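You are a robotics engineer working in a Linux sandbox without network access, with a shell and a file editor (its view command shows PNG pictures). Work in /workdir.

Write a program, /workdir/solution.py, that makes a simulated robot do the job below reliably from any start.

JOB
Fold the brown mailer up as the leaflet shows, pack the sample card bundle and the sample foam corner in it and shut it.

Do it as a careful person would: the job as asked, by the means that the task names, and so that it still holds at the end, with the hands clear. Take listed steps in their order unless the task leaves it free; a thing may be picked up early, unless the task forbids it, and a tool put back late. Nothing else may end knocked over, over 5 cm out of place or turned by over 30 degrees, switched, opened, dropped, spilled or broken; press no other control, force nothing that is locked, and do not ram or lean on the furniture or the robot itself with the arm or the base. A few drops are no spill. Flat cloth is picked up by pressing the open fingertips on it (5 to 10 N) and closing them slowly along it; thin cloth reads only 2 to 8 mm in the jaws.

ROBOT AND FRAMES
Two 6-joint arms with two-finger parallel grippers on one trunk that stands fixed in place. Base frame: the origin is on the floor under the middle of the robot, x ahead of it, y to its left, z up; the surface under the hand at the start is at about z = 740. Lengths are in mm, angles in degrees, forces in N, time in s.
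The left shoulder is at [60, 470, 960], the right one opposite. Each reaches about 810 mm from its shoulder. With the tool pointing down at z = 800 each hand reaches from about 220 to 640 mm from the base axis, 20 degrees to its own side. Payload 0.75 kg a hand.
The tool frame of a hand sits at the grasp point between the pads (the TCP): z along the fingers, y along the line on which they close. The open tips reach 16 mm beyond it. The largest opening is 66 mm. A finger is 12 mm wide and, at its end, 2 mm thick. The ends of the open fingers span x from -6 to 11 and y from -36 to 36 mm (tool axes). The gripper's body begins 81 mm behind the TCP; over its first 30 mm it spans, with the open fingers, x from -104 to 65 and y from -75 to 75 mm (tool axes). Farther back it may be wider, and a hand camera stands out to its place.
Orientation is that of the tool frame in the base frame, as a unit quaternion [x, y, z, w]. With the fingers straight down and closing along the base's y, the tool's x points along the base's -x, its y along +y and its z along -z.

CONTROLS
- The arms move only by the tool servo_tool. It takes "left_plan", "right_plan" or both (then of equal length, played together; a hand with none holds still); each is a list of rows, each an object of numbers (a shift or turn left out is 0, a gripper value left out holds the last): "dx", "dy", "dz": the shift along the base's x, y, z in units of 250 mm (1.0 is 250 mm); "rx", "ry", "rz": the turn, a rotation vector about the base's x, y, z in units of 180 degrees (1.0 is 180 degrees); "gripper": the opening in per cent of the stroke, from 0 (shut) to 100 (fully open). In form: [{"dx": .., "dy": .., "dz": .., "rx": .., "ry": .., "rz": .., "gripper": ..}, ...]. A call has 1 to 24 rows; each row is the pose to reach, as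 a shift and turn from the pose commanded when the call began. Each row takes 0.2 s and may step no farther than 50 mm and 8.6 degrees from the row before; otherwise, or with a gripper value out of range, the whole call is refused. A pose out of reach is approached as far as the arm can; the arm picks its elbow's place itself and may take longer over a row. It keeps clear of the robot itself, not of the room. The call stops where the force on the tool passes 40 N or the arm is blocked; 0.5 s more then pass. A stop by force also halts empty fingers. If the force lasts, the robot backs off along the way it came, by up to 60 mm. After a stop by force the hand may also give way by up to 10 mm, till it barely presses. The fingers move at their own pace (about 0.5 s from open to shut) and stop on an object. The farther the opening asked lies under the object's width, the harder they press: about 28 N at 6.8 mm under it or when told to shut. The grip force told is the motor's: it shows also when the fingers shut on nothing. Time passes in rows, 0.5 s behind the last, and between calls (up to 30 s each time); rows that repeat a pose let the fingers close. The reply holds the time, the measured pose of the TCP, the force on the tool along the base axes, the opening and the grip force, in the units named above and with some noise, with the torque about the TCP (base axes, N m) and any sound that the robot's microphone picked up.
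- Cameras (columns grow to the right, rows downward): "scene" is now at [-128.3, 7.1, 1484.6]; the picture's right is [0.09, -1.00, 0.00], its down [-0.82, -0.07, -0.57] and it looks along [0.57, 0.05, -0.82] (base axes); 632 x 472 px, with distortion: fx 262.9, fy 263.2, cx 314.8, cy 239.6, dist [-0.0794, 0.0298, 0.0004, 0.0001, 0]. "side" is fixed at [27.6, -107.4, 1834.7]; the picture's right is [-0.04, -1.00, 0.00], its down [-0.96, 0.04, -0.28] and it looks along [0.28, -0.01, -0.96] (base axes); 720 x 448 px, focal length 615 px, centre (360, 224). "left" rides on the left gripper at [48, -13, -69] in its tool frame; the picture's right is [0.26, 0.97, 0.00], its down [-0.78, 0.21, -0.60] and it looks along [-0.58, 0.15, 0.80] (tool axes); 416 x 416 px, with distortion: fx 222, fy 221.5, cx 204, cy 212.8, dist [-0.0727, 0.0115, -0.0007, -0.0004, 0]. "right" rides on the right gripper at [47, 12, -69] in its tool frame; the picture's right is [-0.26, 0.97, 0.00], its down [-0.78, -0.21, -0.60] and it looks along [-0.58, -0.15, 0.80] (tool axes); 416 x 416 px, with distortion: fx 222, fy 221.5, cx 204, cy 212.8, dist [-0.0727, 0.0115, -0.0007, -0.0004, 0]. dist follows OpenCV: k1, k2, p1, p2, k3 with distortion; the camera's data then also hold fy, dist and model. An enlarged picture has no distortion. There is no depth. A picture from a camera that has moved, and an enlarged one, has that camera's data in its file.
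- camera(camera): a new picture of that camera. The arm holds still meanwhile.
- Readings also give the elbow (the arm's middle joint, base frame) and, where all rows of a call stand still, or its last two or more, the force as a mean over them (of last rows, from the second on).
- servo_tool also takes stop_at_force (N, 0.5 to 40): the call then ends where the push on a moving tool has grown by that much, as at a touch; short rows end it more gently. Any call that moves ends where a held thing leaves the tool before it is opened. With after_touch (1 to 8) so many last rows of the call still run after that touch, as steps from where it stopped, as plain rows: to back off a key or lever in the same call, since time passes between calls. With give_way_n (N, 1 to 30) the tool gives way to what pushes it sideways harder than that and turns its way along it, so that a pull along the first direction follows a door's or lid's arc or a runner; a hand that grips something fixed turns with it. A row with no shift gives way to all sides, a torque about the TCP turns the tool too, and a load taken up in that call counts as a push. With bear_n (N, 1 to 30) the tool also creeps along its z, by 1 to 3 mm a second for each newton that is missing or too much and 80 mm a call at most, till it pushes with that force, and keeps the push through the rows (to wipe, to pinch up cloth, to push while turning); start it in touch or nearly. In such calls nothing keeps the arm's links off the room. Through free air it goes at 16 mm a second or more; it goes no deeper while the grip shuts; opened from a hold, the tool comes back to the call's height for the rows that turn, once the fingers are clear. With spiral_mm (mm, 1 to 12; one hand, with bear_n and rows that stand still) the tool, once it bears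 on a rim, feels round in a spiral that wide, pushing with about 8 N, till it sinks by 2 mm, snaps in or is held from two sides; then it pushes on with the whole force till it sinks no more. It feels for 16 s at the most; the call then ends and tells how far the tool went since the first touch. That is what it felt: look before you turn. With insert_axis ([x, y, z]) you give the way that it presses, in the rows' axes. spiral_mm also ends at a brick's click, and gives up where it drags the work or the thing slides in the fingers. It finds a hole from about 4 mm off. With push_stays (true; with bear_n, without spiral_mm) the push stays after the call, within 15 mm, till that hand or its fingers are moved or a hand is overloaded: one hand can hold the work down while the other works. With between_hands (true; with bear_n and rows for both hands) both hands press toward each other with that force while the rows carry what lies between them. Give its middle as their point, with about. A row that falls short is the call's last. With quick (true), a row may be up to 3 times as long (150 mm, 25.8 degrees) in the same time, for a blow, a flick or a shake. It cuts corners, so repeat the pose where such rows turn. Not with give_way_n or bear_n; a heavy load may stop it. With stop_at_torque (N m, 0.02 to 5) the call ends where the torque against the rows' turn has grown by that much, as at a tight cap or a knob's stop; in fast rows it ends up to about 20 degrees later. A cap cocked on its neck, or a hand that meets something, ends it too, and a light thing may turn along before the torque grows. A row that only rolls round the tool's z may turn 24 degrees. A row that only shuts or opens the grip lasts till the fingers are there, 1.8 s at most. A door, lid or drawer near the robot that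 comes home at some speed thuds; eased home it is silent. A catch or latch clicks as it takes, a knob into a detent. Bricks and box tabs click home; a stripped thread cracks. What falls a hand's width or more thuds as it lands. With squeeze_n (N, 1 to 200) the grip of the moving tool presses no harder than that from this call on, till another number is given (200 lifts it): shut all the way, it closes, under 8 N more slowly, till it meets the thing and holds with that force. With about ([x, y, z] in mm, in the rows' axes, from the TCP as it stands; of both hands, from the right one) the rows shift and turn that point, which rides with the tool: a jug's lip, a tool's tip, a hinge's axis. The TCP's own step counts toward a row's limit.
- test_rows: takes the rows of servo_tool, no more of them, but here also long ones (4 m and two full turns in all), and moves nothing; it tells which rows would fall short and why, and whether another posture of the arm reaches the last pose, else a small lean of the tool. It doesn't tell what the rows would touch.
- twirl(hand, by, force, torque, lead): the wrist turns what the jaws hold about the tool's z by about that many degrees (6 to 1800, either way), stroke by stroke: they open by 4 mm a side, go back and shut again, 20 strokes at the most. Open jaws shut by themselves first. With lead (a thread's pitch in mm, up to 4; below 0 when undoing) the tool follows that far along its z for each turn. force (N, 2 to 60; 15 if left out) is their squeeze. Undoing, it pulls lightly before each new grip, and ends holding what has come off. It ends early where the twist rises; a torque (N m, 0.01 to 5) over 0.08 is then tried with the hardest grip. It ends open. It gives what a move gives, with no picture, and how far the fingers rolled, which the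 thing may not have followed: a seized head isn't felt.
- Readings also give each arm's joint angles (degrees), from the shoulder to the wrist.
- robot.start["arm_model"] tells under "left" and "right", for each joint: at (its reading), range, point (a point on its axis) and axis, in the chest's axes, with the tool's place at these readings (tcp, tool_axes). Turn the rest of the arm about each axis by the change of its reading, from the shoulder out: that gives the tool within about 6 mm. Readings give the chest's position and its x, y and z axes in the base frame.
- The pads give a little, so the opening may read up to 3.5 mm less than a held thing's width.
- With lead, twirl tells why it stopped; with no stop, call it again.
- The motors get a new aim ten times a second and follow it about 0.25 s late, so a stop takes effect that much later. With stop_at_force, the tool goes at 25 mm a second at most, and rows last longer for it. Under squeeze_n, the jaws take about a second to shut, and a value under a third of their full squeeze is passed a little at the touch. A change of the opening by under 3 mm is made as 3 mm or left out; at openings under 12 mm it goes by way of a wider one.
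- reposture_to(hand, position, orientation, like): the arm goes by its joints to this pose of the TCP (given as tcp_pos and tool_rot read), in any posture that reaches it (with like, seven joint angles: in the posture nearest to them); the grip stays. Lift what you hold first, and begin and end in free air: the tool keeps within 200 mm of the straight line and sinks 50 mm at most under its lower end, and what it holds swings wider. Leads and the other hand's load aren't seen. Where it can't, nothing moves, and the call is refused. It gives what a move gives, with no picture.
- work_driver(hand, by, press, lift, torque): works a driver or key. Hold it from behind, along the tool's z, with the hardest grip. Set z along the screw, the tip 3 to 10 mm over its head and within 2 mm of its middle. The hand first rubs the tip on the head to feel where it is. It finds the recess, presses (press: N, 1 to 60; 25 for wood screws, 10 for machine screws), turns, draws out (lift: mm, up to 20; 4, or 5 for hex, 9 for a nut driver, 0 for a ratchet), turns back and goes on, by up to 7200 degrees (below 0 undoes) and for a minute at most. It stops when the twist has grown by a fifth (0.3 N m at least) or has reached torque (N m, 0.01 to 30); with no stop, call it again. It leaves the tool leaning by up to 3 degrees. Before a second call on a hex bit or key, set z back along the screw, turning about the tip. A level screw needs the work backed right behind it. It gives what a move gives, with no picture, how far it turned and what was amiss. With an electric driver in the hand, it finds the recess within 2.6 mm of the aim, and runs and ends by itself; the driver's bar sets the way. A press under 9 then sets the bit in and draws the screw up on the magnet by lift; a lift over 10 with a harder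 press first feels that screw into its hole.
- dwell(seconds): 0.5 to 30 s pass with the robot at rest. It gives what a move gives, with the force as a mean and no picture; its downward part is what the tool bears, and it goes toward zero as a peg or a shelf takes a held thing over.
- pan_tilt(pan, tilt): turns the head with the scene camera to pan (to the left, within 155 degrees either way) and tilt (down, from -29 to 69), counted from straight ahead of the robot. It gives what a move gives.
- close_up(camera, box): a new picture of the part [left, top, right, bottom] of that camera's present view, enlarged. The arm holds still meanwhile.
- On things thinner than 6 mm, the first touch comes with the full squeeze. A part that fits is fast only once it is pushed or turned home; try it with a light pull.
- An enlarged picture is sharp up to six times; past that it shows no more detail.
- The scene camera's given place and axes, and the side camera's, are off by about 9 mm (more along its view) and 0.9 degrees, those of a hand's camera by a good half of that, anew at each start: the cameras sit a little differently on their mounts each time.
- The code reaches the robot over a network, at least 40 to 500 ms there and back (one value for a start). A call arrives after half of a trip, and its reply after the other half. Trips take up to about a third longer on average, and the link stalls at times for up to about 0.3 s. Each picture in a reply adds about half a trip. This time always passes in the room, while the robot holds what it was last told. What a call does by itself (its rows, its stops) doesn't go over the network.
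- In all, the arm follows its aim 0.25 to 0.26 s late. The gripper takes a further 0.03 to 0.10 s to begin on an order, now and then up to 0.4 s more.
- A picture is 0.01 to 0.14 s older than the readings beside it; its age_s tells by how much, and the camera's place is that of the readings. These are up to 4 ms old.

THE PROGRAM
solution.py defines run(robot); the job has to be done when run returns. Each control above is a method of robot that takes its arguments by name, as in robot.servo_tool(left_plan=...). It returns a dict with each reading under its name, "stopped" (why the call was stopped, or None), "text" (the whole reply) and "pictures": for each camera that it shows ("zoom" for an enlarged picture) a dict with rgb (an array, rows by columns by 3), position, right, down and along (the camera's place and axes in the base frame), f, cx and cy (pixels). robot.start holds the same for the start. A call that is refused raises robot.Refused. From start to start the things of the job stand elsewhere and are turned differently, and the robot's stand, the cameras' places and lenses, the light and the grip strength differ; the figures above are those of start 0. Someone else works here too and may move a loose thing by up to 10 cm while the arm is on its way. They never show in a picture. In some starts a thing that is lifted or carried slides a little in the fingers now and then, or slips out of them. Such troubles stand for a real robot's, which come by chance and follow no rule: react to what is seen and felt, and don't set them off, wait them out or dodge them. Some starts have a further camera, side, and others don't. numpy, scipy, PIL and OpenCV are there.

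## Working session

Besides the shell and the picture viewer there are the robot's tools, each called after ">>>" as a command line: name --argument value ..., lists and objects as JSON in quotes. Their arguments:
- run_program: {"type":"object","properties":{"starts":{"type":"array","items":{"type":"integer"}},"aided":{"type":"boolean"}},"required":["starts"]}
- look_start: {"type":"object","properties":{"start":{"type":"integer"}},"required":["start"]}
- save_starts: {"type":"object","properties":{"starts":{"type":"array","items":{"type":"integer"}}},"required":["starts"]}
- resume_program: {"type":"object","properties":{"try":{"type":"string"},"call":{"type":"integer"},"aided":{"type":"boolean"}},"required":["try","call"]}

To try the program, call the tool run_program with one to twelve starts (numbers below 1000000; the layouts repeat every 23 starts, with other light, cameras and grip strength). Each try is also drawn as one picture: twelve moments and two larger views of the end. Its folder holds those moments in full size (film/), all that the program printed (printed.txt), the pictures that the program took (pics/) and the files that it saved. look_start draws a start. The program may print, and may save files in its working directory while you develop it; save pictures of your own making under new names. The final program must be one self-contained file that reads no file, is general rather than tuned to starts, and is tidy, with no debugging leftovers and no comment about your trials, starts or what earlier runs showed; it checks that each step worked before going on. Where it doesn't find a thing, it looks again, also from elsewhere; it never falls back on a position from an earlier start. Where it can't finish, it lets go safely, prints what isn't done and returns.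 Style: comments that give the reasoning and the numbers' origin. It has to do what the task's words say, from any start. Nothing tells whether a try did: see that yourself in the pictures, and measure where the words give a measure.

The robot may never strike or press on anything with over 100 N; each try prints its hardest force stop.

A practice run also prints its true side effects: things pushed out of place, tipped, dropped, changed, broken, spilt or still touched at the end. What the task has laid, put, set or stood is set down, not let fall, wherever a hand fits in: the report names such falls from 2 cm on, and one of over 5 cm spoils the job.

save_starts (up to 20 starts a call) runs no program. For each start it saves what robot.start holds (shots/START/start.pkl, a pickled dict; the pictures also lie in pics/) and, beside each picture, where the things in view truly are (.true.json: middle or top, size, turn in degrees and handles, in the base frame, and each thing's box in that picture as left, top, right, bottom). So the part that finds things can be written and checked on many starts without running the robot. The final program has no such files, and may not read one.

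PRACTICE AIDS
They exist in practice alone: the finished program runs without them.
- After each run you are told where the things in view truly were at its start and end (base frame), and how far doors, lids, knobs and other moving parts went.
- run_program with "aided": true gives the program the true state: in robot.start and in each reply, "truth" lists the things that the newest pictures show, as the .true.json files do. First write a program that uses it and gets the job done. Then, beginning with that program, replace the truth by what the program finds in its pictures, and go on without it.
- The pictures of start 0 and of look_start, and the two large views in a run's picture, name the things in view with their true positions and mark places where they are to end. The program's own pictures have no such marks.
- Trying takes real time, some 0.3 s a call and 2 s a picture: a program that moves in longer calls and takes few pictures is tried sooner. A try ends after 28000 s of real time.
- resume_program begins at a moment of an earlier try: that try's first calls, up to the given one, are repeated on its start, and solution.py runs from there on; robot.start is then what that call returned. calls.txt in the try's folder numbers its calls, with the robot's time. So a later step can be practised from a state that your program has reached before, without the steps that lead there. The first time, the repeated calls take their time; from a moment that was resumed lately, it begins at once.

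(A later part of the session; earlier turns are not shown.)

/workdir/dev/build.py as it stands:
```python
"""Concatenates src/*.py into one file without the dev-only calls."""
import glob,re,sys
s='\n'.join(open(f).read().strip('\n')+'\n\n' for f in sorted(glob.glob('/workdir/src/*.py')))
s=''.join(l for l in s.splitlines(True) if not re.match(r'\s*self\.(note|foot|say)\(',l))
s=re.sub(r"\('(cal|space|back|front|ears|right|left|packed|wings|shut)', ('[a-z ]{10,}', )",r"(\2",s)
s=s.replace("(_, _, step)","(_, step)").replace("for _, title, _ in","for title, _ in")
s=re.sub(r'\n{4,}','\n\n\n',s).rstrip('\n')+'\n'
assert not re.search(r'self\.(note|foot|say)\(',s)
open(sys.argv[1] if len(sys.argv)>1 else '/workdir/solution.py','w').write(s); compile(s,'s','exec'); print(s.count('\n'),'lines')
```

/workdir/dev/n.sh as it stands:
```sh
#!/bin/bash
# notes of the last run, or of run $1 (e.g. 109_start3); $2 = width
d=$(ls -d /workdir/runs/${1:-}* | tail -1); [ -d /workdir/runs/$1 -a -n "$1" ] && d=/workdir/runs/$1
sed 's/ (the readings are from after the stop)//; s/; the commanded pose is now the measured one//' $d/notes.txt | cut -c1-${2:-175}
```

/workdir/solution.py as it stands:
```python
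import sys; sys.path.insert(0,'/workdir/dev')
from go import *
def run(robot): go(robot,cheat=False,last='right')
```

```bash
cd /workdir; for s in 405 400 401 407 398 0; do echo == $s; dev/n.sh 123_start$s 170 | sed -n '/CK ears/,$p' | grep -v "^#\|drag\|pressed\|opened\|eased\|HEARD\|gripped\|roll 61\|roll 89\|over \|CK" | sed 's/lfe=[0-9]* //; s/flap=[-0-9]* //; s/lw=[-0-9]* //; s/lbe=[0-9]* //' | awk '!/raised/ || ++n%3==0'; done; for s in 405 400 401 407 398 0; do echo == $s; dev/n.sh 123_start$s 150 | grep -B1 -A1 "STOP.*force\|TROUBLE"; done
```

```text
== 405
  clamped l[-92,18,20] w2 F[-1,-3,23] | back=92 lid=-11 [383,9,-90,0] 
  under l[-92,17,17] w2 F[-1,-1,26] r[159,0,17] w40 F[1,-1,1] | back=92 ri=31 [383,9,-90,0] 
  raised l[-93,17,16] w2 F[-3,-2,26] r[88,4,73] w66 F[1,0,-3] | back=92 rbe=89 ro=68 [382,9,-91,1] 
  left it l[-92,18,16] w2 F[-2,-1,24] | back=92 lid=-13 [382,9,-91,0] 
  roll 74 l[-92,18,16] w2 F[-2,-2,23] r[79,12,67] w41 F[3,-1,2] | back=92 rbe=89 ri=80 ro=87 rt=11 [382,9,-91,0] 
STOP 482 stopped in row 4 (right hand): the held thing left the tool
    misfits 0.0 179.75 169.41 124.98
== 400
STOP 387 stopped in row 5 (right hand): the force on the tool passed its limit at 40 N
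  clamped l[-91,21,18] w2 F[-1,-3,28] | back=92 front=81 lid=-11 [388,-15,-88,0] 
  under l[-91,21,17] w2 F[-1,-2,26] r[158,3,18] w40 F[1,-1,0] | back=92 ri=31 [387,-15,-88,0] 
  raised l[-92,22,17] w2 F[-1,-2,26] r[87,4,73] w66 F[2,1,-3] | back=92 ro=69 [387,-15,-88,1] 
  left it l[-91,21,17] w2 F[-1,-1,26] r[212,0,169] w66 F[-1,1,-1] | back=92 front=81 lid=-11 [387,-15,-88,0] 
  roll 74 l[-91,22,17] w2 F[-1,-1,24] r[81,14,67] w41 F[3,-1,2] | back=92 rbe=90 ri=77 ro=88 rt=11 [387,-15,-88,0] 
    misfits 0.1 138.34 64.41 63.17
== 401
  clamped l[-91,19,19] w2 F[-2,-4,30] | back=92 front=81 lid=-13 [383,10,-88,0] 
  under l[-91,20,20] w2 F[-2,-3,28] r[159,0,17] w40 F[2,-2,1] | back=92 ri=31 [383,10,-88,0] 
  raised l[-91,20,19] w2 F[-3,-1,28] r[87,3,73] w66 F[2,0,-3] | back=92 rbe=89 ro=72 [383,11,-89,1] 
  left it l[-91,20,19] w2 F[-2,-1,27] | back=92 front=81 lid=-13 [383,10,-89,0] 
  roll 74 l[-91,20,19] w2 F[-2,-2,26] r[82,15,66] w41 F[4,-1,3] | back=92 rbe=90 ri=76 ro=90 rt=12 [383,10,-89,0] 
    misfits 0.01 143.43 40.0 149.03
== 407
  clamped l[-92,19,19] w2 F[-1,-3,28] | back=92 front=82 lid=-12 [383,11,-90,0] 
  under l[-91,19,20] w2 F[-1,-2,28] r[161,2,18] w40 F[1,-1,0] | back=92 ri=31 [383,11,-90,0] 
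  raised l[-91,19,19] w2 F[-3,-2,26] r[87,3,73] w66 F[2,0,-3] | back=92 rbe=89 ro=71 [382,12,-91,1] 
  left it l[-91,19,19] w2 F[-2,-1,26] | back=92 front=82 lid=-12 [382,12,-91,0] 
  roll 74 l[-91,19,19] w2 F[-1,-2,26] r[80,12,66] w41 F[4,-1,2] | back=92 rbe=90 ri=78 ro=89 rt=11 [382,12,-91,0] 
STOP 423 stopped in row 1 (left hand): the force on the tool passed its limit at 40 N
    misfits 0.04 208.89 39.71 187.26
== 398
  clamped l[-93,20,16] w2 F[-2,-2,27] | back=92 lid=-12 [386,12,-87,0] 
  under l[-93,19,16] w2 F[0,-2,24] r[165,5,18] w40 F[3,0,2] | back=92 ri=30 [386,12,-87,0] 
  raised l[-93,19,16] w2 F[-2,0,25] r[88,3,73] w66 F[1,-1,-3] | back=92 rbe=89 ri=25 ro=67 [386,13,-87,1] 
  left it l[-93,20,16] w2 F[-1,0,24] | back=92 lid=-12 ri=25 [386,13,-87,0] 
  roll 74 l[-93,20,15] w2 F[-1,0,23] r[80,12,65] w41 F[3,-1,2] | back=92 rbe=89 ri=82 ro=86 rt=11 [386,13,-87,0] 
    misfits 0.0 127.72 40.21 64.92
== 0
  clamped l[-92,19,18] w2 F[-2,-3,29] | back=92 front=80 lid=-12 [389,15,-87,0] 
  under l[-91,19,18] w2 F[-1,-3,26] r[160,2,18] w40 F[2,-1,0] | back=92 ri=27 rt=7 [389,15,-87,0] 
  raised l[-92,19,18] w2 F[-2,-1,25] r[86,4,74] w66 F[2,-1,-2] | back=92 rbe=89 ro=69 [389,16,-88,1] 
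  left it l[-92,19,17] w2 F[-1,-2,24] r[213,3,170] w66 F[0,-1,-2] | back=92 front=80 lid=-12 [389,15,-88,0] 
  roll 74 l[-92,20,17] w2 F[-1,-2,23] r[80,13,67] w41 F[3,-1,3] | back=92 rbe=89 ri=78 ro=87 rt=11 [389,15,-88,0] 
    misfits 0.0 187.43 160.04 63.09
== 405
    bitten 50.4 2.6 [-2.4  2.3 36.8]
STOP 265 stopped in row 2 (left hand): the force on the tool passed its limit at 40 N
#272 look 393 10 -88 (+0 +3 +0 t0) li=-0/0 
== 400
    bitten 61.2 11.2 [ 0.9 -2.3 28.8]
STOP 122 stopped in row 7 (left hand): the force on the tool passed its limit at 40 N
    tilted 48.9 0.1 [ 2. -2.  2.]
--
    drag (-125, -15, 5) (125, -15, 5)
STOP 387 stopped in row 5 (right hand): the force on the tool passed its limit at 40 N
#396 look 367 -30 -90 (+3 -1 +1 t0)  
== 401
    bitten 64.8 12.5 [ 1.3 -2.2 29.1]
STOP 115 stopped in row 8 (left hand): the force on the tool passed its limit at 40 N
    tilted 60.8 0.0 [ 0.6 -1.3  1.5]
== 407
  pressed 31 l[95,-37,72] w0.0 F[3,0,40] r[89,12,49] w20.3 F[0,1,0] g0 | 90.4 81.1 99.2 foot u86.8 z0.3 b87 f88 [381,11,-92,0]
STOP 423 stopped in row 1 (left hand): the force on the tool passed its limit at 40 N
#433 look 388 12 -91 (+6 -0 -0 t0) rw=1/-1 ~ rt=90/81
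== 398
  shut 2 l[-48,-61,4] w10 F[-4,-3,19] r[74,22,7] w0 F[-2,2,24] | front=76 [395,12,-87,0] 
STOP 246 stopped in row 2 (right hand): the force on the tool passed its limit at 40 N
    PUSH LOST
== 0
```

```bash
cd /workdir; python3 dev/build.py; python3 dev/lint.py solution.py | grep -v '^unused'; awk 'length>120' solution.py; grep -n "self.say\|self.note\|self.foot" solution.py; cp solution.py /tmp/solution_124.py; rm -rf /tmp/src_124; cp -r src /tmp/src_124; diff /tmp/solution_120.py solution.py
```

```text
2369 lines
1556c1556
<         """One finger slides in under the lifted inner wall and raises the outer wall to 76 degrees.
---
>         """Raises a side wall that lies too flat to be rolled; from 76 degrees it springs back to 32.
1558c1558
<         The hand leans outward, so that the finger goes in like a wedge.
---
>         The hand leans outward, so that one finger goes in under the lifted inner wall like a wedge.
1559a1560,1561
>         if self.mailer.folds[f'{hand} outer'] > 26:
>             return
1575a1578
>         self.mailer = self.mailer.but({f'{hand} outer': 32})
2217,2220d2219
<         def lift():
<             self.hold('left', (-12, 0), aim([0.22, 0, -1], [1, -0.2, 0]), 22)
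<             self.raise_side('right')
< 
2222c2221,2222
<             # The back ear only goes into the wall if the back wall is held upright.
---
>             # The back ear only goes into the wall if the back wall is held upright. That comes first, since on its way
>             # down the ear may press a raised wall flat again.
2223a2224
>             self.raise_side('right')
2228d2228
<         self.crease('right outer', 20, {'right outer': 34}, self.for_front, lift)
2235,2240c2235,2238
<             if self.mailer.folds['left outer'] < 12:
<                 # The wing, which was bent to lift the lid by, would now be in the wall's way.
<                 if self.mailer.folds['left wing'] > 6:
<                     self.turn_wing('left', -14, 0)
<                 self.raise_side('left')
<                 self.mailer = self.mailer.but({'left outer': 32})
---
>             # The wing, which was bent to lift the lid by, would now be in the wall's way.
>             if self.mailer.folds['left outer'] < 12 and self.mailer.folds['left wing'] > 6:
>                 self.turn_wing('left', -14, 0)
>             self.raise_side('left')
```

>>> run_program --starts '[506,508,509,511,514,518,520,521,523,526,528,515]'

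```text
start 506: the program ran to its end; ended at 1027 s after 484 calls; force stops 0; side effects: none; picture: runs/124_start506/film.png
truly, at the start (base frame, mm): brown mailer middle [289.0, -76.0, 741.0], turned -112.0 degrees; sample card bundle middle [326.0, 258.0, 748.0], turned 141.0 degrees; brown mailer inside top [293.0, -77.0, 743.0], turned -112.0 degrees; sample foam corner middle [416.0, -374.0, 748.0], turned 79.0 degrees; brown mailer left outer wall middle [335.0, 40.0, 741.0], turned to -0.0 degrees (shut 90.0, open 0.0); brown mailer left wall top middle [348.0, 72.0, 741.0], turned to 0.0 degrees (shut 90.0, open 0.0); brown mailer left inner wall middle [361.0, 104.0, 741.0], turned to 0.0 degrees (shut 90.0, open 0.0); brown mailer left back ear middle [412.0, -2.0, 741.0], turned to 0.0 degrees (shut 90.0, open 0.0); brown mailer left front ear middle [251.0, 63.0, 741.0], turned to -0.0 degrees (shut 90.0, open 0.0); brown mailer back wall middle [371.0, -109.0, 741.0], turned to -0.0 degrees (shut 90.0, open 0.0); brown mailer left lid wing middle [490.0, -44.0, 741.0], turned to 0.0 degrees (shut 90.0, open 0.0); brown mailer front wall middle [207.0, -43.0, 741.0], turned to 0.0 degrees (shut 90.0, open 0.0); brown mailer lid middle [451.0, -141.0, 741.0], turned to -0.0 degrees (shut 90.0, open 0.0); brown mailer right lid wing middle [412.0, -239.0, 741.0], turned to 0.0 degrees (shut 90.0, open 0.0); brown mailer right back ear middle [326.0, -215.0, 741.0], turned to 0.0 degrees (shut 90.0, open 0.0); mailer leaflet middle [656.0, -430.0, 873.0], turned -90.0 degrees
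truly, at the end (base frame, mm): brown mailer middle [398.0, 15.0, 741.0], turned -95.0 degrees; sample card bundle middle [370.0, 406.0, 748.0], turned -30.0 degrees; brown mailer inside top [402.0, 15.0, 743.0], turned -95.0 degrees; sample foam corner middle [416.0, -374.0, 748.0], turned 79.0 degrees; brown mailer left inner wall middle [415.0, 206.0, 754.0], turned to 23.6 degrees (shut 90.0, open 0.0); brown mailer right inner wall middle [382.0, -164.0, 771.0], turned to 19.9 degrees (shut 90.0, open 0.0); brown mailer left wall top middle [413.0, 175.0, 742.0], turned to 0.1 degrees (shut 90.0, open 0.0); brown mailer right wall top middle [384.0, -143.0, 744.0], turned to 34.0 degrees (shut 90.0, open 0.0); brown mailer left front ear middle [370.0, 108.0, 775.0], turned to 91.0 degrees (shut 90.0, open 0.0); brown mailer left outer wall middle [409.0, 140.0, 742.0], turned to 0.0 degrees (shut 90.0, open 0.0); brown mailer right outer wall middle [387.0, -109.0, 742.0], turned to 0.4 degrees (shut 90.0, open 0.0); mailer leaflet middle [656.0, -430.0, 873.0], turned -90.0 degrees; brown mailer right front ear middle [354.0, -71.0, 775.0], turned to 89.7 degrees (shut 90.0, open 0.0); brown mailer right lid wing middle [513.0, -101.0, 838.0], turned to 0.3 degrees (shut 90.0, open 0.0); brown mailer left back ear middle [460.0, 104.0, 780.0], turned to 80.6 degrees (shut 90.0, open 0.0); brown mailer right back ear middle [443.0, -83.0, 780.0], turned to 79.4 degrees (shut 90.0, open 0.0)
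truly, parts that move: brown mailer left outer wall turns from 90 (shut) to 0 (open) degrees: -0 at the start, -0 to 0.3 on the way, 0 at the end; brown mailer left wall top turns from 90 (shut) to 0 (open) degrees: 0 at the start, -0.4 to 0.2 on the way, 0.1 at the end; brown mailer left inner wall turns from 90 (shut) to 0 (open) degrees: 0 at the start, 0 to 55.8 on the way, 23.6 at the end; brown mailer left back ear turns from 90 (shut) to 0 (open) degrees: 0 at the start, -2.6 to 157.3 on the way, 80.6 at the end; brown mailer left front ear turns from 90 (shut) to 0 (open) degrees: -0 at the start, -58.1 to 169 on the way, 91 at the end; brown mailer back wall turns from 90 (shut) to 0 (open) degrees: -0 at the start, -0.1 to 122.8 on the way, 54.8 at the end; brown mailer left lid wing turns from 90 (shut) to 0 (open) degrees: 0 at the start, 0 to 47.2 on the way, 16 at the end; brown mailer front wall turns from 90 (shut) to 0 (open) degrees: 0 at the start, 0 to 156.3 on the way, 81.5 at the end
Stopped: the right wall is not locked. Not done: locking the right wall, locking the left wall, packing the card bundle and the foam corner, folding the wings and the flap in, shutting the lid.

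start 508: the program ran to its end; ended at 1591 s after 670 calls; force stops 0; side effects: none; picture: runs/124_start508/film.png
truly, at the start (base frame, mm): brown mailer middle [254.0, -23.0, 741.0], turned -72.0 degrees; sample card bundle middle [280.0, 314.0, 748.0], turned 172.0 degrees; brown mailer inside top [257.0, -21.0, 743.0], turned -72.0 degrees; sample foam corner middle [371.0, -319.0, 748.0], turned 179.0 degrees; brown mailer left lid wing middle [386.0, 133.0, 741.0], turned to 0.0 degrees (shut 90.0, open 0.0); brown mailer left back ear middle [299.0, 114.0, 741.0], turned to 0.0 degrees (shut 90.0, open 0.0); brown mailer right inner wall middle [315.0, -207.0, 741.0], turned to 0.0 degrees (shut 90.0, open 0.0); brown mailer lid middle [419.0, 33.0, 741.0], turned to -0.0 degrees (shut 90.0, open 0.0); brown mailer right wall top middle [304.0, -174.0, 741.0], turned to 0.0 degrees (shut 90.0, open 0.0); brown mailer tuck flap middle [497.0, 59.0, 741.0], turned to -0.0 degrees (shut 90.0, open 0.0); brown mailer right outer wall middle [293.0, -141.0, 741.0], turned to -0.0 degrees (shut 90.0, open 0.0); brown mailer back wall middle [337.0, 5.0, 741.0], turned to -0.0 degrees (shut 90.0, open 0.0); brown mailer right back ear middle [372.0, -104.0, 741.0], turned to 0.0 degrees (shut 90.0, open 0.0); brown mailer left wall top middle [203.0, 129.0, 741.0], turned to 0.0 degrees (shut 90.0, open 0.0); brown mailer left outer wall middle [214.0, 96.0, 741.0], turned to -0.0 degrees (shut 90.0, open 0.0); brown mailer left inner wall middle [192.0, 162.0, 741.0], turned to 0.0 degrees (shut 90.0, open 0.0)
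truly, at the end (base frame, mm): brown mailer middle [342.0, 8.0, 741.0], turned -92.0 degrees; sample card bundle middle [347.0, 46.0, 751.0], turned 87.0 degrees; brown mailer inside top [346.0, 7.0, 743.0], turned -92.0 degrees; sample foam corner middle [337.0, -17.0, 751.0], turned -91.0 degrees; mailer leaflet middle [581.0, -322.0, 873.0], turned -94.0 degrees; brown mailer left wall top middle [345.0, 98.0, 804.0], turned to 94.0 degrees (shut 90.0, open 0.0); brown mailer left outer wall middle [345.0, 101.0, 773.0], turned to 89.6 degrees (shut 90.0, open 0.0); brown mailer right wall top middle [339.0, -83.0, 804.0], turned to 94.0 degrees (shut 90.0, open 0.0); brown mailer left inner wall middle [345.0, 94.0, 773.0], turned to 85.3 degrees (shut 90.0, open 0.0); brown mailer left back ear middle [376.0, 97.0, 771.0], turned to 89.5 degrees (shut 90.0, open 0.0); brown mailer left lid wing middle [346.0, 84.0, 780.0], turned to 103.2 degrees (shut 90.0, open 0.0); brown mailer right outer wall middle [339.0, -86.0, 773.0], turned to 89.6 degrees (shut 90.0, open 0.0); brown mailer right front ear middle [308.0, -82.0, 772.0], turned to 89.5 degrees (shut 90.0, open 0.0); brown mailer right inner wall middle [340.0, -79.0, 773.0], turned to 85.4 degrees (shut 90.0, open 0.0); brown mailer right back ear middle [370.0, -84.0, 771.0], turned to 89.5 degrees (shut 90.0, open 0.0); brown mailer right lid wing middle [341.0, -72.0, 779.0], turned to 95.6 degrees (shut 90.0, open 0.0)
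truly, parts that move: brown mailer left lid wing turns from 90 (shut) to 0 (open) degrees: 0 at the start, -14.1 to 172 on the way, 103.2 at the end; brown mailer left back ear turns from 90 (shut) to 0 (open) degrees: 0 at the start, -1.8 to 155.5 on the way, 89.5 at the end; brown mailer right inner wall turns from 90 (shut) to 0 (open) degrees: 0 at the start, 0 to 129.7 on the way, 85.4 at the end; brown mailer lid turns from 90 (shut) to 0 (open) degrees: -0 at the start, -13.1 to 91.4 on the way, 91.3 at the end; brown mailer right wall top turns from 90 (shut) to 0 (open) degrees: 0 at the start, -0.9 to 95.1 on the way, 94 at the end; brown mailer tuck flap turns from 90 (shut) to 0 (open) degrees: -0 at the start, -0 to 125.7 on the way, 88.2 at the end; brown mailer right outer wall turns from 90 (shut) to 0 (open) degrees: -0 at the start, -0 to 90.5 on the way, 89.6 at the end; brown mailer back wall turns from 90 (shut) to 0 (open) degrees: -0 at the start, -0.1 to 118.4 on the way, 89.9 at the end
The mailer is folded, packed and shut.

start 509: the program ran to its end; ended at 1384 s after 691 calls; force stops 0; side effects: none; picture: runs/124_start509/film.png
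truly, at the start (base frame, mm): brown mailer middle [372.0, 7.0, 741.0], turned -53.0 degrees; sample card bundle middle [593.0, 298.0, 748.0], turned -44.0 degrees; brown mailer inside top [375.0, 9.0, 743.0], turned -53.0 degrees; sample foam corner middle [356.0, -371.0, 748.0], turned -116.0 degrees; brown mailer right front ear middle [372.0, -137.0, 741.0], turned to -0.0 degrees (shut 90.0, open 0.0); brown mailer right wall top middle [469.0, -121.0, 741.0], turned to 0.0 degrees (shut 90.0, open 0.0); brown mailer right inner wall middle [489.0, -148.0, 741.0], turned to 0.0 degrees (shut 90.0, open 0.0); brown mailer right outer wall middle [448.0, -93.0, 741.0], turned to -0.0 degrees (shut 90.0, open 0.0); brown mailer front wall middle [302.0, -46.0, 741.0], turned to 0.0 degrees (shut 90.0, open 0.0); brown mailer right back ear middle [511.0, -33.0, 741.0], turned to 0.0 degrees (shut 90.0, open 0.0); brown mailer left outer wall middle [297.0, 107.0, 741.0], turned to -0.0 degrees (shut 90.0, open 0.0); brown mailer left wall top middle [276.0, 134.0, 741.0], turned to 0.0 degrees (shut 90.0, open 0.0); brown mailer left front ear middle [234.0, 46.0, 741.0], turned to -0.0 degrees (shut 90.0, open 0.0); brown mailer left inner wall middle [255.0, 162.0, 741.0], turned to 0.0 degrees (shut 90.0, open 0.0); brown mailer left back ear middle [372.0, 151.0, 741.0], turned to 0.0 degrees (shut 90.0, open 0.0); brown mailer back wall middle [443.0, 60.0, 741.0], turned to -0.0 degrees (shut 90.0, open 0.0)
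truly, at the end (base frame, mm): brown mailer middle [351.0, 8.0, 741.0], turned -91.0 degrees; sample card bundle middle [354.0, 46.0, 751.0], turned -93.0 degrees; brown mailer inside top [355.0, 8.0, 743.0], turned -91.0 degrees; brown mailer left wall top middle [352.0, 98.0, 804.0], turned to 93.9 degrees (shut 90.0, open 0.0); brown mailer right wall top middle [350.0, -82.0, 804.0], turned to 94.0 degrees (shut 90.0, open 0.0); brown mailer left outer wall middle [352.0, 102.0, 773.0], turned to 89.6 degrees (shut 90.0, open 0.0); brown mailer left front ear middle [320.0, 99.0, 772.0], turned to 89.5 degrees (shut 90.0, open 0.0); brown mailer left inner wall middle [352.0, 95.0, 773.0], turned to 85.4 degrees (shut 90.0, open 0.0); brown mailer right outer wall middle [350.0, -85.0, 773.0], turned to 89.6 degrees (shut 90.0, open 0.0); brown mailer left back ear middle [383.0, 98.0, 771.0], turned to 89.5 degrees (shut 90.0, open 0.0); brown mailer right front ear middle [318.0, -81.0, 772.0], turned to 89.5 degrees (shut 90.0, open 0.0); brown mailer left lid wing middle [353.0, 85.0, 780.0], turned to 103.2 degrees (shut 90.0, open 0.0); brown mailer right inner wall middle [350.0, -78.0, 773.0], turned to 85.3 degrees (shut 90.0, open 0.0); brown mailer right back ear middle [381.0, -82.0, 771.0], turned to 89.5 degrees (shut 90.0, open 0.0); brown mailer right lid wing middle [351.0, -72.0, 779.0], turned to 94.1 degrees (shut 90.0, open 0.0); brown mailer lid middle [351.0, 8.0, 802.0], turned to 91.3 degrees (shut 90.0, open 0.0)
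truly, parts that move: brown mailer right front ear turns from 90 (shut) to 0 (open) degrees: -0 at the start, -58.7 to 168.4 on the way, 89.5 at the end; brown mailer right wall top turns from 90 (shut) to 0 (open) degrees: 0 at the start, -1.3 to 95 on the way, 94 at the end; brown mailer right inner wall turns from 90 (shut) to 0 (open) degrees: 0 at the start, 0 to 129.6 on the way, 85.3 at the end; brown mailer right outer wall turns from 90 (shut) to 0 (open) degrees: -0 at the start, -0 to 90.5 on the way, 89.6 at the end; brown mailer front wall turns from 90 (shut) to 0 (open) degrees: 0 at the start, 0 to 156.5 on the way, 89.3 at the end; brown mailer right back ear turns from 90 (shut) to 0 (open) degrees: 0 at the start, -3.3 to 156.2 on the way, 89.5 at the end; brown mailer left outer wall turns from 90 (shut) to 0 (open) degrees: -0 at the start, -0 to 90.5 on the way, 89.6 at the end; brown mailer left wall top turns from 90 (shut) to 0 (open) degrees: 0 at the start, -1.3 to 95 on the way, 93.9 at the end
The mailer is folded, packed and shut.

start 511: the program ran to its end; ended at 1064 s after 498 calls; force stops 1, the hardest at 40 N; side effects: none; picture: runs/124_start511/film.png
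truly, at the start (base frame, mm): brown mailer middle [347.0, -48.0, 741.0], turned -77.0 degrees; sample card bundle middle [448.0, 329.0, 748.0], turned -13.0 degrees; brown mailer inside top [351.0, -47.0, 743.0], turned -77.0 degrees; sample foam corner middle [416.0, -348.0, 748.0], turned -65.0 degrees; brown mailer right inner wall middle [390.0, -237.0, 741.0], turned to 0.0 degrees (shut 90.0, open 0.0); brown mailer right wall top middle [382.0, -204.0, 741.0], turned to 0.0 degrees (shut 90.0, open 0.0); brown mailer right outer wall middle [375.0, -170.0, 741.0], turned to -0.0 degrees (shut 90.0, open 0.0); brown mailer right front ear middle [288.0, -179.0, 741.0], turned to -0.0 degrees (shut 90.0, open 0.0); brown mailer right back ear middle [457.0, -141.0, 741.0], turned to 0.0 degrees (shut 90.0, open 0.0); brown mailer left outer wall middle [320.0, 74.0, 741.0], turned to -0.0 degrees (shut 90.0, open 0.0); brown mailer left wall top middle [313.0, 108.0, 741.0], turned to 0.0 degrees (shut 90.0, open 0.0); brown mailer left inner wall middle [305.0, 142.0, 741.0], turned to 0.0 degrees (shut 90.0, open 0.0); brown mailer left back ear middle [407.0, 83.0, 741.0], turned to 0.0 degrees (shut 90.0, open 0.0); brown mailer left front ear middle [238.0, 45.0, 741.0], turned to -0.0 degrees (shut 90.0, open 0.0); brown mailer right lid wing middle [541.0, -112.0, 741.0], turned to 0.0 degrees (shut 90.0, open 0.0); brown mailer back wall middle [433.0, -29.0, 741.0], turned to -0.0 degrees (shut 90.0, open 0.0)
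truly, at the end (base frame, mm): brown mailer middle [403.0, 0.0, 741.0], turned -90.0 degrees; sample card bundle middle [415.0, 444.0, 748.0], turned -30.0 degrees; brown mailer inside top [407.0, 0.0, 743.0], turned -90.0 degrees; sample foam corner middle [416.0, -348.0, 748.0], turned -65.0 degrees; brown mailer right inner wall middle [401.0, -180.0, 771.0], turned to 21.7 degrees (shut 90.0, open 0.0); brown mailer left inner wall middle [404.0, 191.0, 754.0], turned to 23.3 degrees (shut 90.0, open 0.0); brown mailer right wall top middle [402.0, -160.0, 744.0], turned to 32.0 degrees (shut 90.0, open 0.0); brown mailer left wall top middle [404.0, 159.0, 742.0], turned to 0.1 degrees (shut 90.0, open 0.0); brown mailer right outer wall middle [402.0, -125.0, 742.0], turned to 0.7 degrees (shut 90.0, open 0.0); brown mailer left outer wall middle [404.0, 125.0, 742.0], turned to 0.0 degrees (shut 90.0, open 0.0); brown mailer right front ear middle [365.0, -90.0, 775.0], turned to 89.7 degrees (shut 90.0, open 0.0); brown mailer left front ear middle [366.0, 89.0, 775.0], turned to 91.4 degrees (shut 90.0, open 0.0); brown mailer right back ear middle [455.0, -97.0, 780.0], turned to 74.7 degrees (shut 90.0, open 0.0); brown mailer left back ear middle [456.0, 93.0, 780.0], turned to 80.2 degrees (shut 90.0, open 0.0); brown mailer left lid wing middle [521.0, 103.0, 843.0], turned to 15.1 degrees (shut 90.0, open 0.0); brown mailer right lid wing middle [524.0, -107.0, 840.0], turned to 0.9 degrees (shut 90.0, open 0.0)
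truly, parts that move: brown mailer right inner wall turns from 90 (shut) to 0 (open) degrees: 0 at the start, 0 to 58.6 on the way, 21.7 at the end; brown mailer right wall top turns from 90 (shut) to 0 (open) degrees: 0 at the start, -0.4 to 78.2 on the way, 32 at the end; brown mailer right outer wall turns from 90 (shut) to 0 (open) degrees: -0 at the start, -0 to 1 on the way, 0.7 at the end; brown mailer right front ear turns from 90 (shut) to 0 (open) degrees: -0 at the start, -54.4 to 171.3 on the way, 89.7 at the end; brown mailer right back ear turns from 90 (shut) to 0 (open) degrees: 0 at the start, -2.4 to 154.7 on the way, 74.7 at the end; brown mailer left outer wall turns from 90 (shut) to 0 (open) degrees: -0 at the start, -0 to 0.7 on the way, 0 at the end; brown mailer left wall top turns from 90 (shut) to 0 (open) degrees: 0 at the start, -0.6 to 0.2 on the way, 0.1 at the end; brown mailer left inner wall turns from 90 (shut) to 0 (open) degrees: 0 at the start, 0 to 55.1 on the way, 23.3 at the end
Stopped: the right wall is not locked. Not done: locking the right wall, locking the left wall, packing the card bundle and the foam corner, folding the wings and the flap in, shutting the lid.

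start 514: the program ran to its end; ended at 956 s after 486 calls; force stops 3, the hardest at 40 N; side effects: none; picture: runs/124_start514/film.png
truly, at the start (base frame, mm): brown mailer middle [319.0, -35.0, 741.0], turned -72.0 degrees; sample card bundle middle [301.0, 401.0, 748.0], turned -92.0 degrees; brown mailer inside top [323.0, -34.0, 743.0], turned -72.0 degrees; sample foam corner middle [373.0, -326.0, 748.0], turned -100.0 degrees; brown mailer right wall top middle [368.0, -188.0, 741.0], turned to 0.0 degrees (shut 90.0, open 0.0); brown mailer right outer wall middle [357.0, -154.0, 741.0], turned to -0.0 degrees (shut 90.0, open 0.0); brown mailer right inner wall middle [378.0, -220.0, 741.0], turned to 0.0 degrees (shut 90.0, open 0.0); brown mailer right back ear middle [437.0, -118.0, 741.0], turned to 0.0 degrees (shut 90.0, open 0.0); brown mailer right front ear middle [272.0, -171.0, 741.0], turned to -0.0 degrees (shut 90.0, open 0.0); brown mailer left back ear middle [367.0, 101.0, 741.0], turned to 0.0 degrees (shut 90.0, open 0.0); brown mailer left outer wall middle [281.0, 84.0, 741.0], turned to -0.0 degrees (shut 90.0, open 0.0); brown mailer left wall top middle [270.0, 117.0, 741.0], turned to 0.0 degrees (shut 90.0, open 0.0); brown mailer left inner wall middle [260.0, 150.0, 741.0], turned to 0.0 degrees (shut 90.0, open 0.0); brown mailer right lid wing middle [518.0, -82.0, 741.0], turned to 0.0 degrees (shut 90.0, open 0.0); brown mailer back wall middle [403.0, -8.0, 741.0], turned to -0.0 degrees (shut 90.0, open 0.0); brown mailer front wall middle [236.0, -62.0, 741.0], turned to 0.0 degrees (shut 90.0, open 0.0)
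truly, at the end (base frame, mm): brown mailer middle [398.0, 16.0, 741.0], turned -95.0 degrees; sample card bundle middle [323.0, 440.0, 748.0], turned -30.0 degrees; brown mailer inside top [402.0, 15.0, 743.0], turned -95.0 degrees; sample foam corner middle [373.0, -326.0, 748.0], turned -100.0 degrees; brown mailer left inner wall middle [414.0, 206.0, 754.0], turned to 23.3 degrees (shut 90.0, open 0.0); brown mailer right inner wall middle [383.0, -164.0, 770.0], turned to 20.2 degrees (shut 90.0, open 0.0); brown mailer left wall top middle [411.0, 175.0, 742.0], turned to 0.1 degrees (shut 90.0, open 0.0); brown mailer right wall top middle [385.0, -143.0, 744.0], turned to 33.0 degrees (shut 90.0, open 0.0); brown mailer left front ear middle [369.0, 108.0, 775.0], turned to 90.3 degrees (shut 90.0, open 0.0); brown mailer left outer wall middle [408.0, 140.0, 742.0], turned to 0.0 degrees (shut 90.0, open 0.0); brown mailer right outer wall middle [388.0, -109.0, 742.0], turned to 0.1 degrees (shut 90.0, open 0.0); brown mailer right front ear middle [354.0, -71.0, 775.0], turned to 89.3 degrees (shut 90.0, open 0.0); brown mailer left back ear middle [457.0, 105.0, 780.0], turned to 79.7 degrees (shut 90.0, open 0.0); brown mailer right lid wing middle [509.0, -99.0, 841.0], turned to 0.7 degrees (shut 90.0, open 0.0); brown mailer left lid wing middle [524.0, 111.0, 843.0], turned to 7.2 degrees (shut 90.0, open 0.0); brown mailer right back ear middle [442.0, -82.0, 780.0], turned to 80.6 degrees (shut 90.0, open 0.0)
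truly, parts that move: brown mailer right wall top turns from 90 (shut) to 0 (open) degrees: 0 at the start, -0.4 to 88.2 on the way, 33 at the end; brown mailer right outer wall turns from 90 (shut) to 0 (open) degrees: -0 at the start, -0.1 to 5.7 on the way, 0.1 at the end; brown mailer right inner wall turns from 90 (shut) to 0 (open) degrees: 0 at the start, 0 to 56 on the way, 20.2 at the end; brown mailer right back ear turns from 90 (shut) to 0 (open) degrees: 0 at the start, -3.1 to 156.7 on the way, 80.6 at the end; brown mailer right front ear turns from 90 (shut) to 0 (open) degrees: -0 at the start, -51.3 to 167.2 on the way, 89.3 at the end; brown mailer left back ear turns from 90 (shut) to 0 (open) degrees: 0 at the start, -3.3 to 156.6 on the way, 79.7 at the end; brown mailer left outer wall turns from 90 (shut) to 0 (open) degrees: -0 at the start, -0.1 to 0.4 on the way, 0 at the end; brown mailer left wall top turns from 90 (shut) to 0 (open) degrees: 0 at the start, -0.4 to 0.2 on the way, 0.1 at the end
Stopped: the right wall is not locked. Not done: locking the right wall, locking the left wall, packing the card bundle and the foam corner, folding the wings and the flap in, shutting the lid.

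start 518: the program ran to its end; ended at 1541 s after 789 calls; force stops 1, the hardest at 40 N; side effects: none; picture: runs/124_start518/film.png
truly, at the start (base frame, mm): brown mailer middle [387.0, 130.0, 741.0], turned -88.0 degrees; sample card bundle middle [391.0, 453.0, 748.0], turned 55.0 degrees; brown mailer inside top [391.0, 130.0, 743.0], turned -88.0 degrees; sample foam corner middle [531.0, -172.0, 748.0], turned 33.0 degrees; brown mailer left inner wall middle [382.0, 324.0, 741.0], turned to 0.0 degrees (shut 90.0, open 0.0); brown mailer left wall top middle [383.0, 290.0, 741.0], turned to 0.0 degrees (shut 90.0, open 0.0); brown mailer right outer wall middle [391.0, 5.0, 741.0], turned to -0.0 degrees (shut 90.0, open 0.0); brown mailer right wall top middle [391.0, -30.0, 741.0], turned to 0.0 degrees (shut 90.0, open 0.0); brown mailer right front ear middle [304.0, 13.0, 741.0], turned to -0.0 degrees (shut 90.0, open 0.0); brown mailer right inner wall middle [392.0, -64.0, 741.0], turned to 0.0 degrees (shut 90.0, open 0.0); brown mailer left outer wall middle [384.0, 255.0, 741.0], turned to -0.0 degrees (shut 90.0, open 0.0); brown mailer left back ear middle [471.0, 247.0, 741.0], turned to 0.0 degrees (shut 90.0, open 0.0); brown mailer right back ear middle [477.0, 18.0, 741.0], turned to 0.0 degrees (shut 90.0, open 0.0); brown mailer front wall middle [300.0, 128.0, 741.0], turned to 0.0 degrees (shut 90.0, open 0.0); brown mailer left front ear middle [298.0, 243.0, 741.0], turned to -0.0 degrees (shut 90.0, open 0.0); brown mailer left lid wing middle [559.0, 240.0, 741.0], turned to 0.0 degrees (shut 90.0, open 0.0)
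truly, at the end (base frame, mm): brown mailer middle [344.0, 7.0, 741.0], turned -91.0 degrees; sample card bundle middle [347.0, 47.0, 751.0], turned -93.0 degrees; brown mailer inside top [348.0, 7.0, 743.0], turned -91.0 degrees; sample foam corner middle [335.0, -14.0, 751.0], turned -93.0 degrees; brown mailer left wall top middle [346.0, 98.0, 804.0], turned to 93.9 degrees (shut 90.0, open 0.0); brown mailer right wall top middle [343.0, -83.0, 804.0], turned to 93.8 degrees (shut 90.0, open 0.0); brown mailer left outer wall middle [346.0, 101.0, 773.0], turned to 89.6 degrees (shut 90.0, open 0.0); brown mailer left front ear middle [314.0, 98.0, 772.0], turned to 89.5 degrees (shut 90.0, open 0.0); brown mailer left inner wall middle [345.0, 94.0, 773.0], turned to 85.4 degrees (shut 90.0, open 0.0); brown mailer right outer wall middle [343.0, -86.0, 773.0], turned to 89.6 degrees (shut 90.0, open 0.0); brown mailer left back ear middle [376.0, 97.0, 771.0], turned to 89.5 degrees (shut 90.0, open 0.0); brown mailer right front ear middle [311.0, -82.0, 772.0], turned to 89.5 degrees (shut 90.0, open 0.0); brown mailer left lid wing middle [346.0, 84.0, 780.0], turned to 103.3 degrees (shut 90.0, open 0.0); brown mailer right inner wall middle [343.0, -79.0, 773.0], turned to 85.5 degrees (shut 90.0, open 0.0); brown mailer right back ear middle [374.0, -83.0, 771.0], turned to 89.5 degrees (shut 90.0, open 0.0); brown mailer right lid wing middle [344.0, -73.0, 779.0], turned to 93.8 degrees (shut 90.0, open 0.0)
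truly, parts that move: brown mailer left inner wall turns from 90 (shut) to 0 (open) degrees: 0 at the start, 0 to 130.9 on the way, 85.4 at the end; brown mailer left wall top turns from 90 (shut) to 0 (open) degrees: 0 at the start, -1 to 95 on the way, 93.9 at the end; brown mailer right outer wall turns from 90 (shut) to 0 (open) degrees: -0 at the start, -0 to 90.5 on the way, 89.6 at the end; brown mailer right wall top turns from 90 (shut) to 0 (open) degrees: 0 at the start, -0.8 to 95 on the way, 93.8 at the end; brown mailer right front ear turns from 90 (shut) to 0 (open) degrees: -0 at the start, -72.1 to 165.1 on the way, 89.5 at the end; brown mailer right inner wall turns from 90 (shut) to 0 (open) degrees: 0 at the start, -0.5 to 130.2 on the way, 85.5 at the end; brown mailer left outer wall turns from 90 (shut) to 0 (open) degrees: -0 at the start, -0.1 to 90.5 on the way, 89.6 at the end; brown mailer left back ear turns from 90 (shut) to 0 (open) degrees: 0 at the start, -2.5 to 156.3 on the way, 89.5 at the end
The mailer is folded, packed and shut.

start 520: the program ran to its end; ended at 1398 s after 727 calls; force stops 0; side effects: none; picture: runs/124_start520/film.png
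truly, at the start (base frame, mm): brown mailer middle [353.0, -128.0, 741.0], turned -121.0 degrees; sample card bundle middle [412.0, 150.0, 748.0], turned -54.0 degrees; brown mailer inside top [356.0, -130.0, 743.0], turned -121.0 degrees; sample foam corner middle [412.0, -426.0, 748.0], turned 9.0 degrees; brown mailer left front ear middle [337.0, 15.0, 741.0], turned to -0.0 degrees (shut 90.0, open 0.0); brown mailer left outer wall middle [417.0, -20.0, 741.0], turned to -0.0 degrees (shut 90.0, open 0.0); brown mailer left wall top middle [435.0, 9.0, 741.0], turned to 0.0 degrees (shut 90.0, open 0.0); brown mailer left inner wall middle [452.0, 39.0, 741.0], turned to 0.0 degrees (shut 90.0, open 0.0); brown mailer front wall middle [278.0, -83.0, 741.0], turned to 0.0 degrees (shut 90.0, open 0.0); brown mailer left back ear middle [486.0, -74.0, 741.0], turned to 0.0 degrees (shut 90.0, open 0.0); brown mailer right lid wing middle [449.0, -308.0, 741.0], turned to 0.0 degrees (shut 90.0, open 0.0); brown mailer right back ear middle [368.0, -271.0, 741.0], turned to 0.0 degrees (shut 90.0, open 0.0); brown mailer back wall middle [429.0, -173.0, 741.0], turned to -0.0 degrees (shut 90.0, open 0.0); brown mailer right outer wall middle [289.0, -235.0, 741.0], turned to -0.0 degrees (shut 90.0, open 0.0); brown mailer lid middle [503.0, -217.0, 741.0], turned to -0.0 degrees (shut 90.0, open 0.0); brown mailer right wall top middle [271.0, -265.0, 741.0], turned to 0.0 degrees (shut 90.0, open 0.0)
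truly, at the end (base frame, mm): brown mailer middle [351.0, 5.0, 741.0], turned -90.0 degrees; sample card bundle middle [352.0, 42.0, 751.0], turned -92.0 degrees; brown mailer inside top [355.0, 5.0, 743.0], turned -90.0 degrees; sample foam corner middle [359.0, -22.0, 751.0], turned 173.0 degrees; brown mailer left wall top middle [351.0, 95.0, 804.0], turned to 93.9 degrees (shut 90.0, open 0.0); brown mailer left outer wall middle [351.0, 98.0, 773.0], turned to 89.6 degrees (shut 90.0, open 0.0); brown mailer left front ear middle [319.0, 95.0, 772.0], turned to 89.5 degrees (shut 90.0, open 0.0); brown mailer right wall top middle [350.0, -85.0, 804.0], turned to 94.0 degrees (shut 90.0, open 0.0); brown mailer left inner wall middle [351.0, 91.0, 773.0], turned to 85.4 degrees (shut 90.0, open 0.0); brown mailer left back ear middle [382.0, 95.0, 771.0], turned to 89.5 degrees (shut 90.0, open 0.0); brown mailer left lid wing middle [352.0, 81.0, 780.0], turned to 103.3 degrees (shut 90.0, open 0.0); brown mailer right outer wall middle [350.0, -89.0, 773.0], turned to 89.6 degrees (shut 90.0, open 0.0); brown mailer right front ear middle [319.0, -85.0, 772.0], turned to 89.5 degrees (shut 90.0, open 0.0); brown mailer right inner wall middle [350.0, -82.0, 773.0], turned to 85.3 degrees (shut 90.0, open 0.0); brown mailer right lid wing middle [351.0, -76.0, 779.0], turned to 93.6 degrees (shut 90.0, open 0.0); brown mailer right back ear middle [381.0, -85.0, 771.0], turned to 89.5 degrees (shut 90.0, open 0.0)
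truly, parts that move: brown mailer left front ear turns from 90 (shut) to 0 (open) degrees: -0 at the start, -51.3 to 164 on the way, 89.5 at the end; brown mailer left outer wall turns from 90 (shut) to 0 (open) degrees: -0 at the start, -0 to 90.5 on the way, 89.6 at the end; brown mailer left wall top turns from 90 (shut) to 0 (open) degrees: 0 at the start, -1.2 to 95 on the way, 93.9 at the end; brown mailer left inner wall turns from 90 (shut) to 0 (open) degrees: 0 at the start, 0 to 135.4 on the way, 85.4 at the end; brown mailer front wall turns from 90 (shut) to 0 (open) degrees: 0 at the start, 0 to 154.5 on the way, 89.3 at the end; brown mailer left back ear turns from 90 (shut) to 0 (open) degrees: 0 at the start, -2.2 to 155.9 on the way, 89.5 at the end; brown mailer right lid wing turns from 90 (shut) to 0 (open) degrees: 0 at the start, -1.4 to 172 on the way, 93.6 at the end; brown mailer right back ear turns from 90 (shut) to 0 (open) degrees: 0 at the start, -3.6 to 156.4 on the way, 89.5 at the end
The mailer is folded, packed and shut.

start 521: the program ran to its end; ended at 1475 s after 706 calls; force stops 0; side effects: none; picture: runs/124_start521/film.png
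truly, at the start (base frame, mm): brown mailer middle [328.0, -53.0, 741.0], turned -111.0 degrees; sample card bundle middle [323.0, 226.0, 748.0], turned -2.0 degrees; brown mailer inside top [332.0, -55.0, 743.0], turned -111.0 degrees; sample foam corner middle [343.0, -340.0, 748.0], turned 90.0 degrees; brown mailer right back ear middle [367.0, -192.0, 741.0], turned to 0.0 degrees (shut 90.0, open 0.0); brown mailer right lid wing middle [453.0, -215.0, 741.0], turned to 0.0 degrees (shut 90.0, open 0.0); brown mailer right outer wall middle [283.0, -170.0, 741.0], turned to -0.0 degrees (shut 90.0, open 0.0); brown mailer right wall top middle [270.0, -202.0, 741.0], turned to 0.0 degrees (shut 90.0, open 0.0); brown mailer back wall middle [410.0, -85.0, 741.0], turned to -0.0 degrees (shut 90.0, open 0.0); brown mailer right inner wall middle [258.0, -234.0, 741.0], turned to 0.0 degrees (shut 90.0, open 0.0); brown mailer left front ear middle [289.0, 85.0, 741.0], turned to -0.0 degrees (shut 90.0, open 0.0); brown mailer lid middle [491.0, -116.0, 741.0], turned to -0.0 degrees (shut 90.0, open 0.0); brown mailer left outer wall middle [373.0, 63.0, 741.0], turned to -0.0 degrees (shut 90.0, open 0.0); brown mailer front wall middle [246.0, -21.0, 741.0], turned to 0.0 degrees (shut 90.0, open 0.0); brown mailer left wall top middle [386.0, 96.0, 741.0], turned to 0.0 degrees (shut 90.0, open 0.0); brown mailer right front ear middle [206.0, -129.0, 741.0], turned to -0.0 degrees (shut 90.0, open 0.0)
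truly, at the end (base frame, mm): brown mailer middle [354.0, 13.0, 741.0], turned -92.0 degrees; sample card bundle middle [358.0, 49.0, 751.0], turned -94.0 degrees; brown mailer inside top [358.0, 13.0, 743.0], turned -92.0 degrees; sample foam corner middle [364.0, -14.0, 751.0], turned 173.0 degrees; brown mailer left wall top middle [357.0, 103.0, 804.0], turned to 93.9 degrees (shut 90.0, open 0.0); brown mailer left front ear middle [325.0, 104.0, 772.0], turned to 89.5 degrees (shut 90.0, open 0.0); brown mailer left outer wall middle [357.0, 106.0, 773.0], turned to 89.6 degrees (shut 90.0, open 0.0); brown mailer right wall top middle [350.0, -77.0, 804.0], turned to 94.0 degrees (shut 90.0, open 0.0); brown mailer left inner wall middle [357.0, 99.0, 773.0], turned to 85.4 degrees (shut 90.0, open 0.0); brown mailer left back ear middle [388.0, 102.0, 771.0], turned to 89.5 degrees (shut 90.0, open 0.0); brown mailer left lid wing middle [357.0, 89.0, 780.0], turned to 103.2 degrees (shut 90.0, open 0.0); brown mailer right outer wall middle [350.0, -81.0, 773.0], turned to 89.6 degrees (shut 90.0, open 0.0); brown mailer right front ear middle [319.0, -76.0, 772.0], turned to 89.5 degrees (shut 90.0, open 0.0); brown mailer right inner wall middle [350.0, -73.0, 773.0], turned to 85.4 degrees (shut 90.0, open 0.0); brown mailer right back ear middle [381.0, -78.0, 771.0], turned to 89.5 degrees (shut 90.0, open 0.0); brown mailer right lid wing middle [352.0, -67.0, 779.0], turned to 94.6 degrees (shut 90.0, open 0.0)
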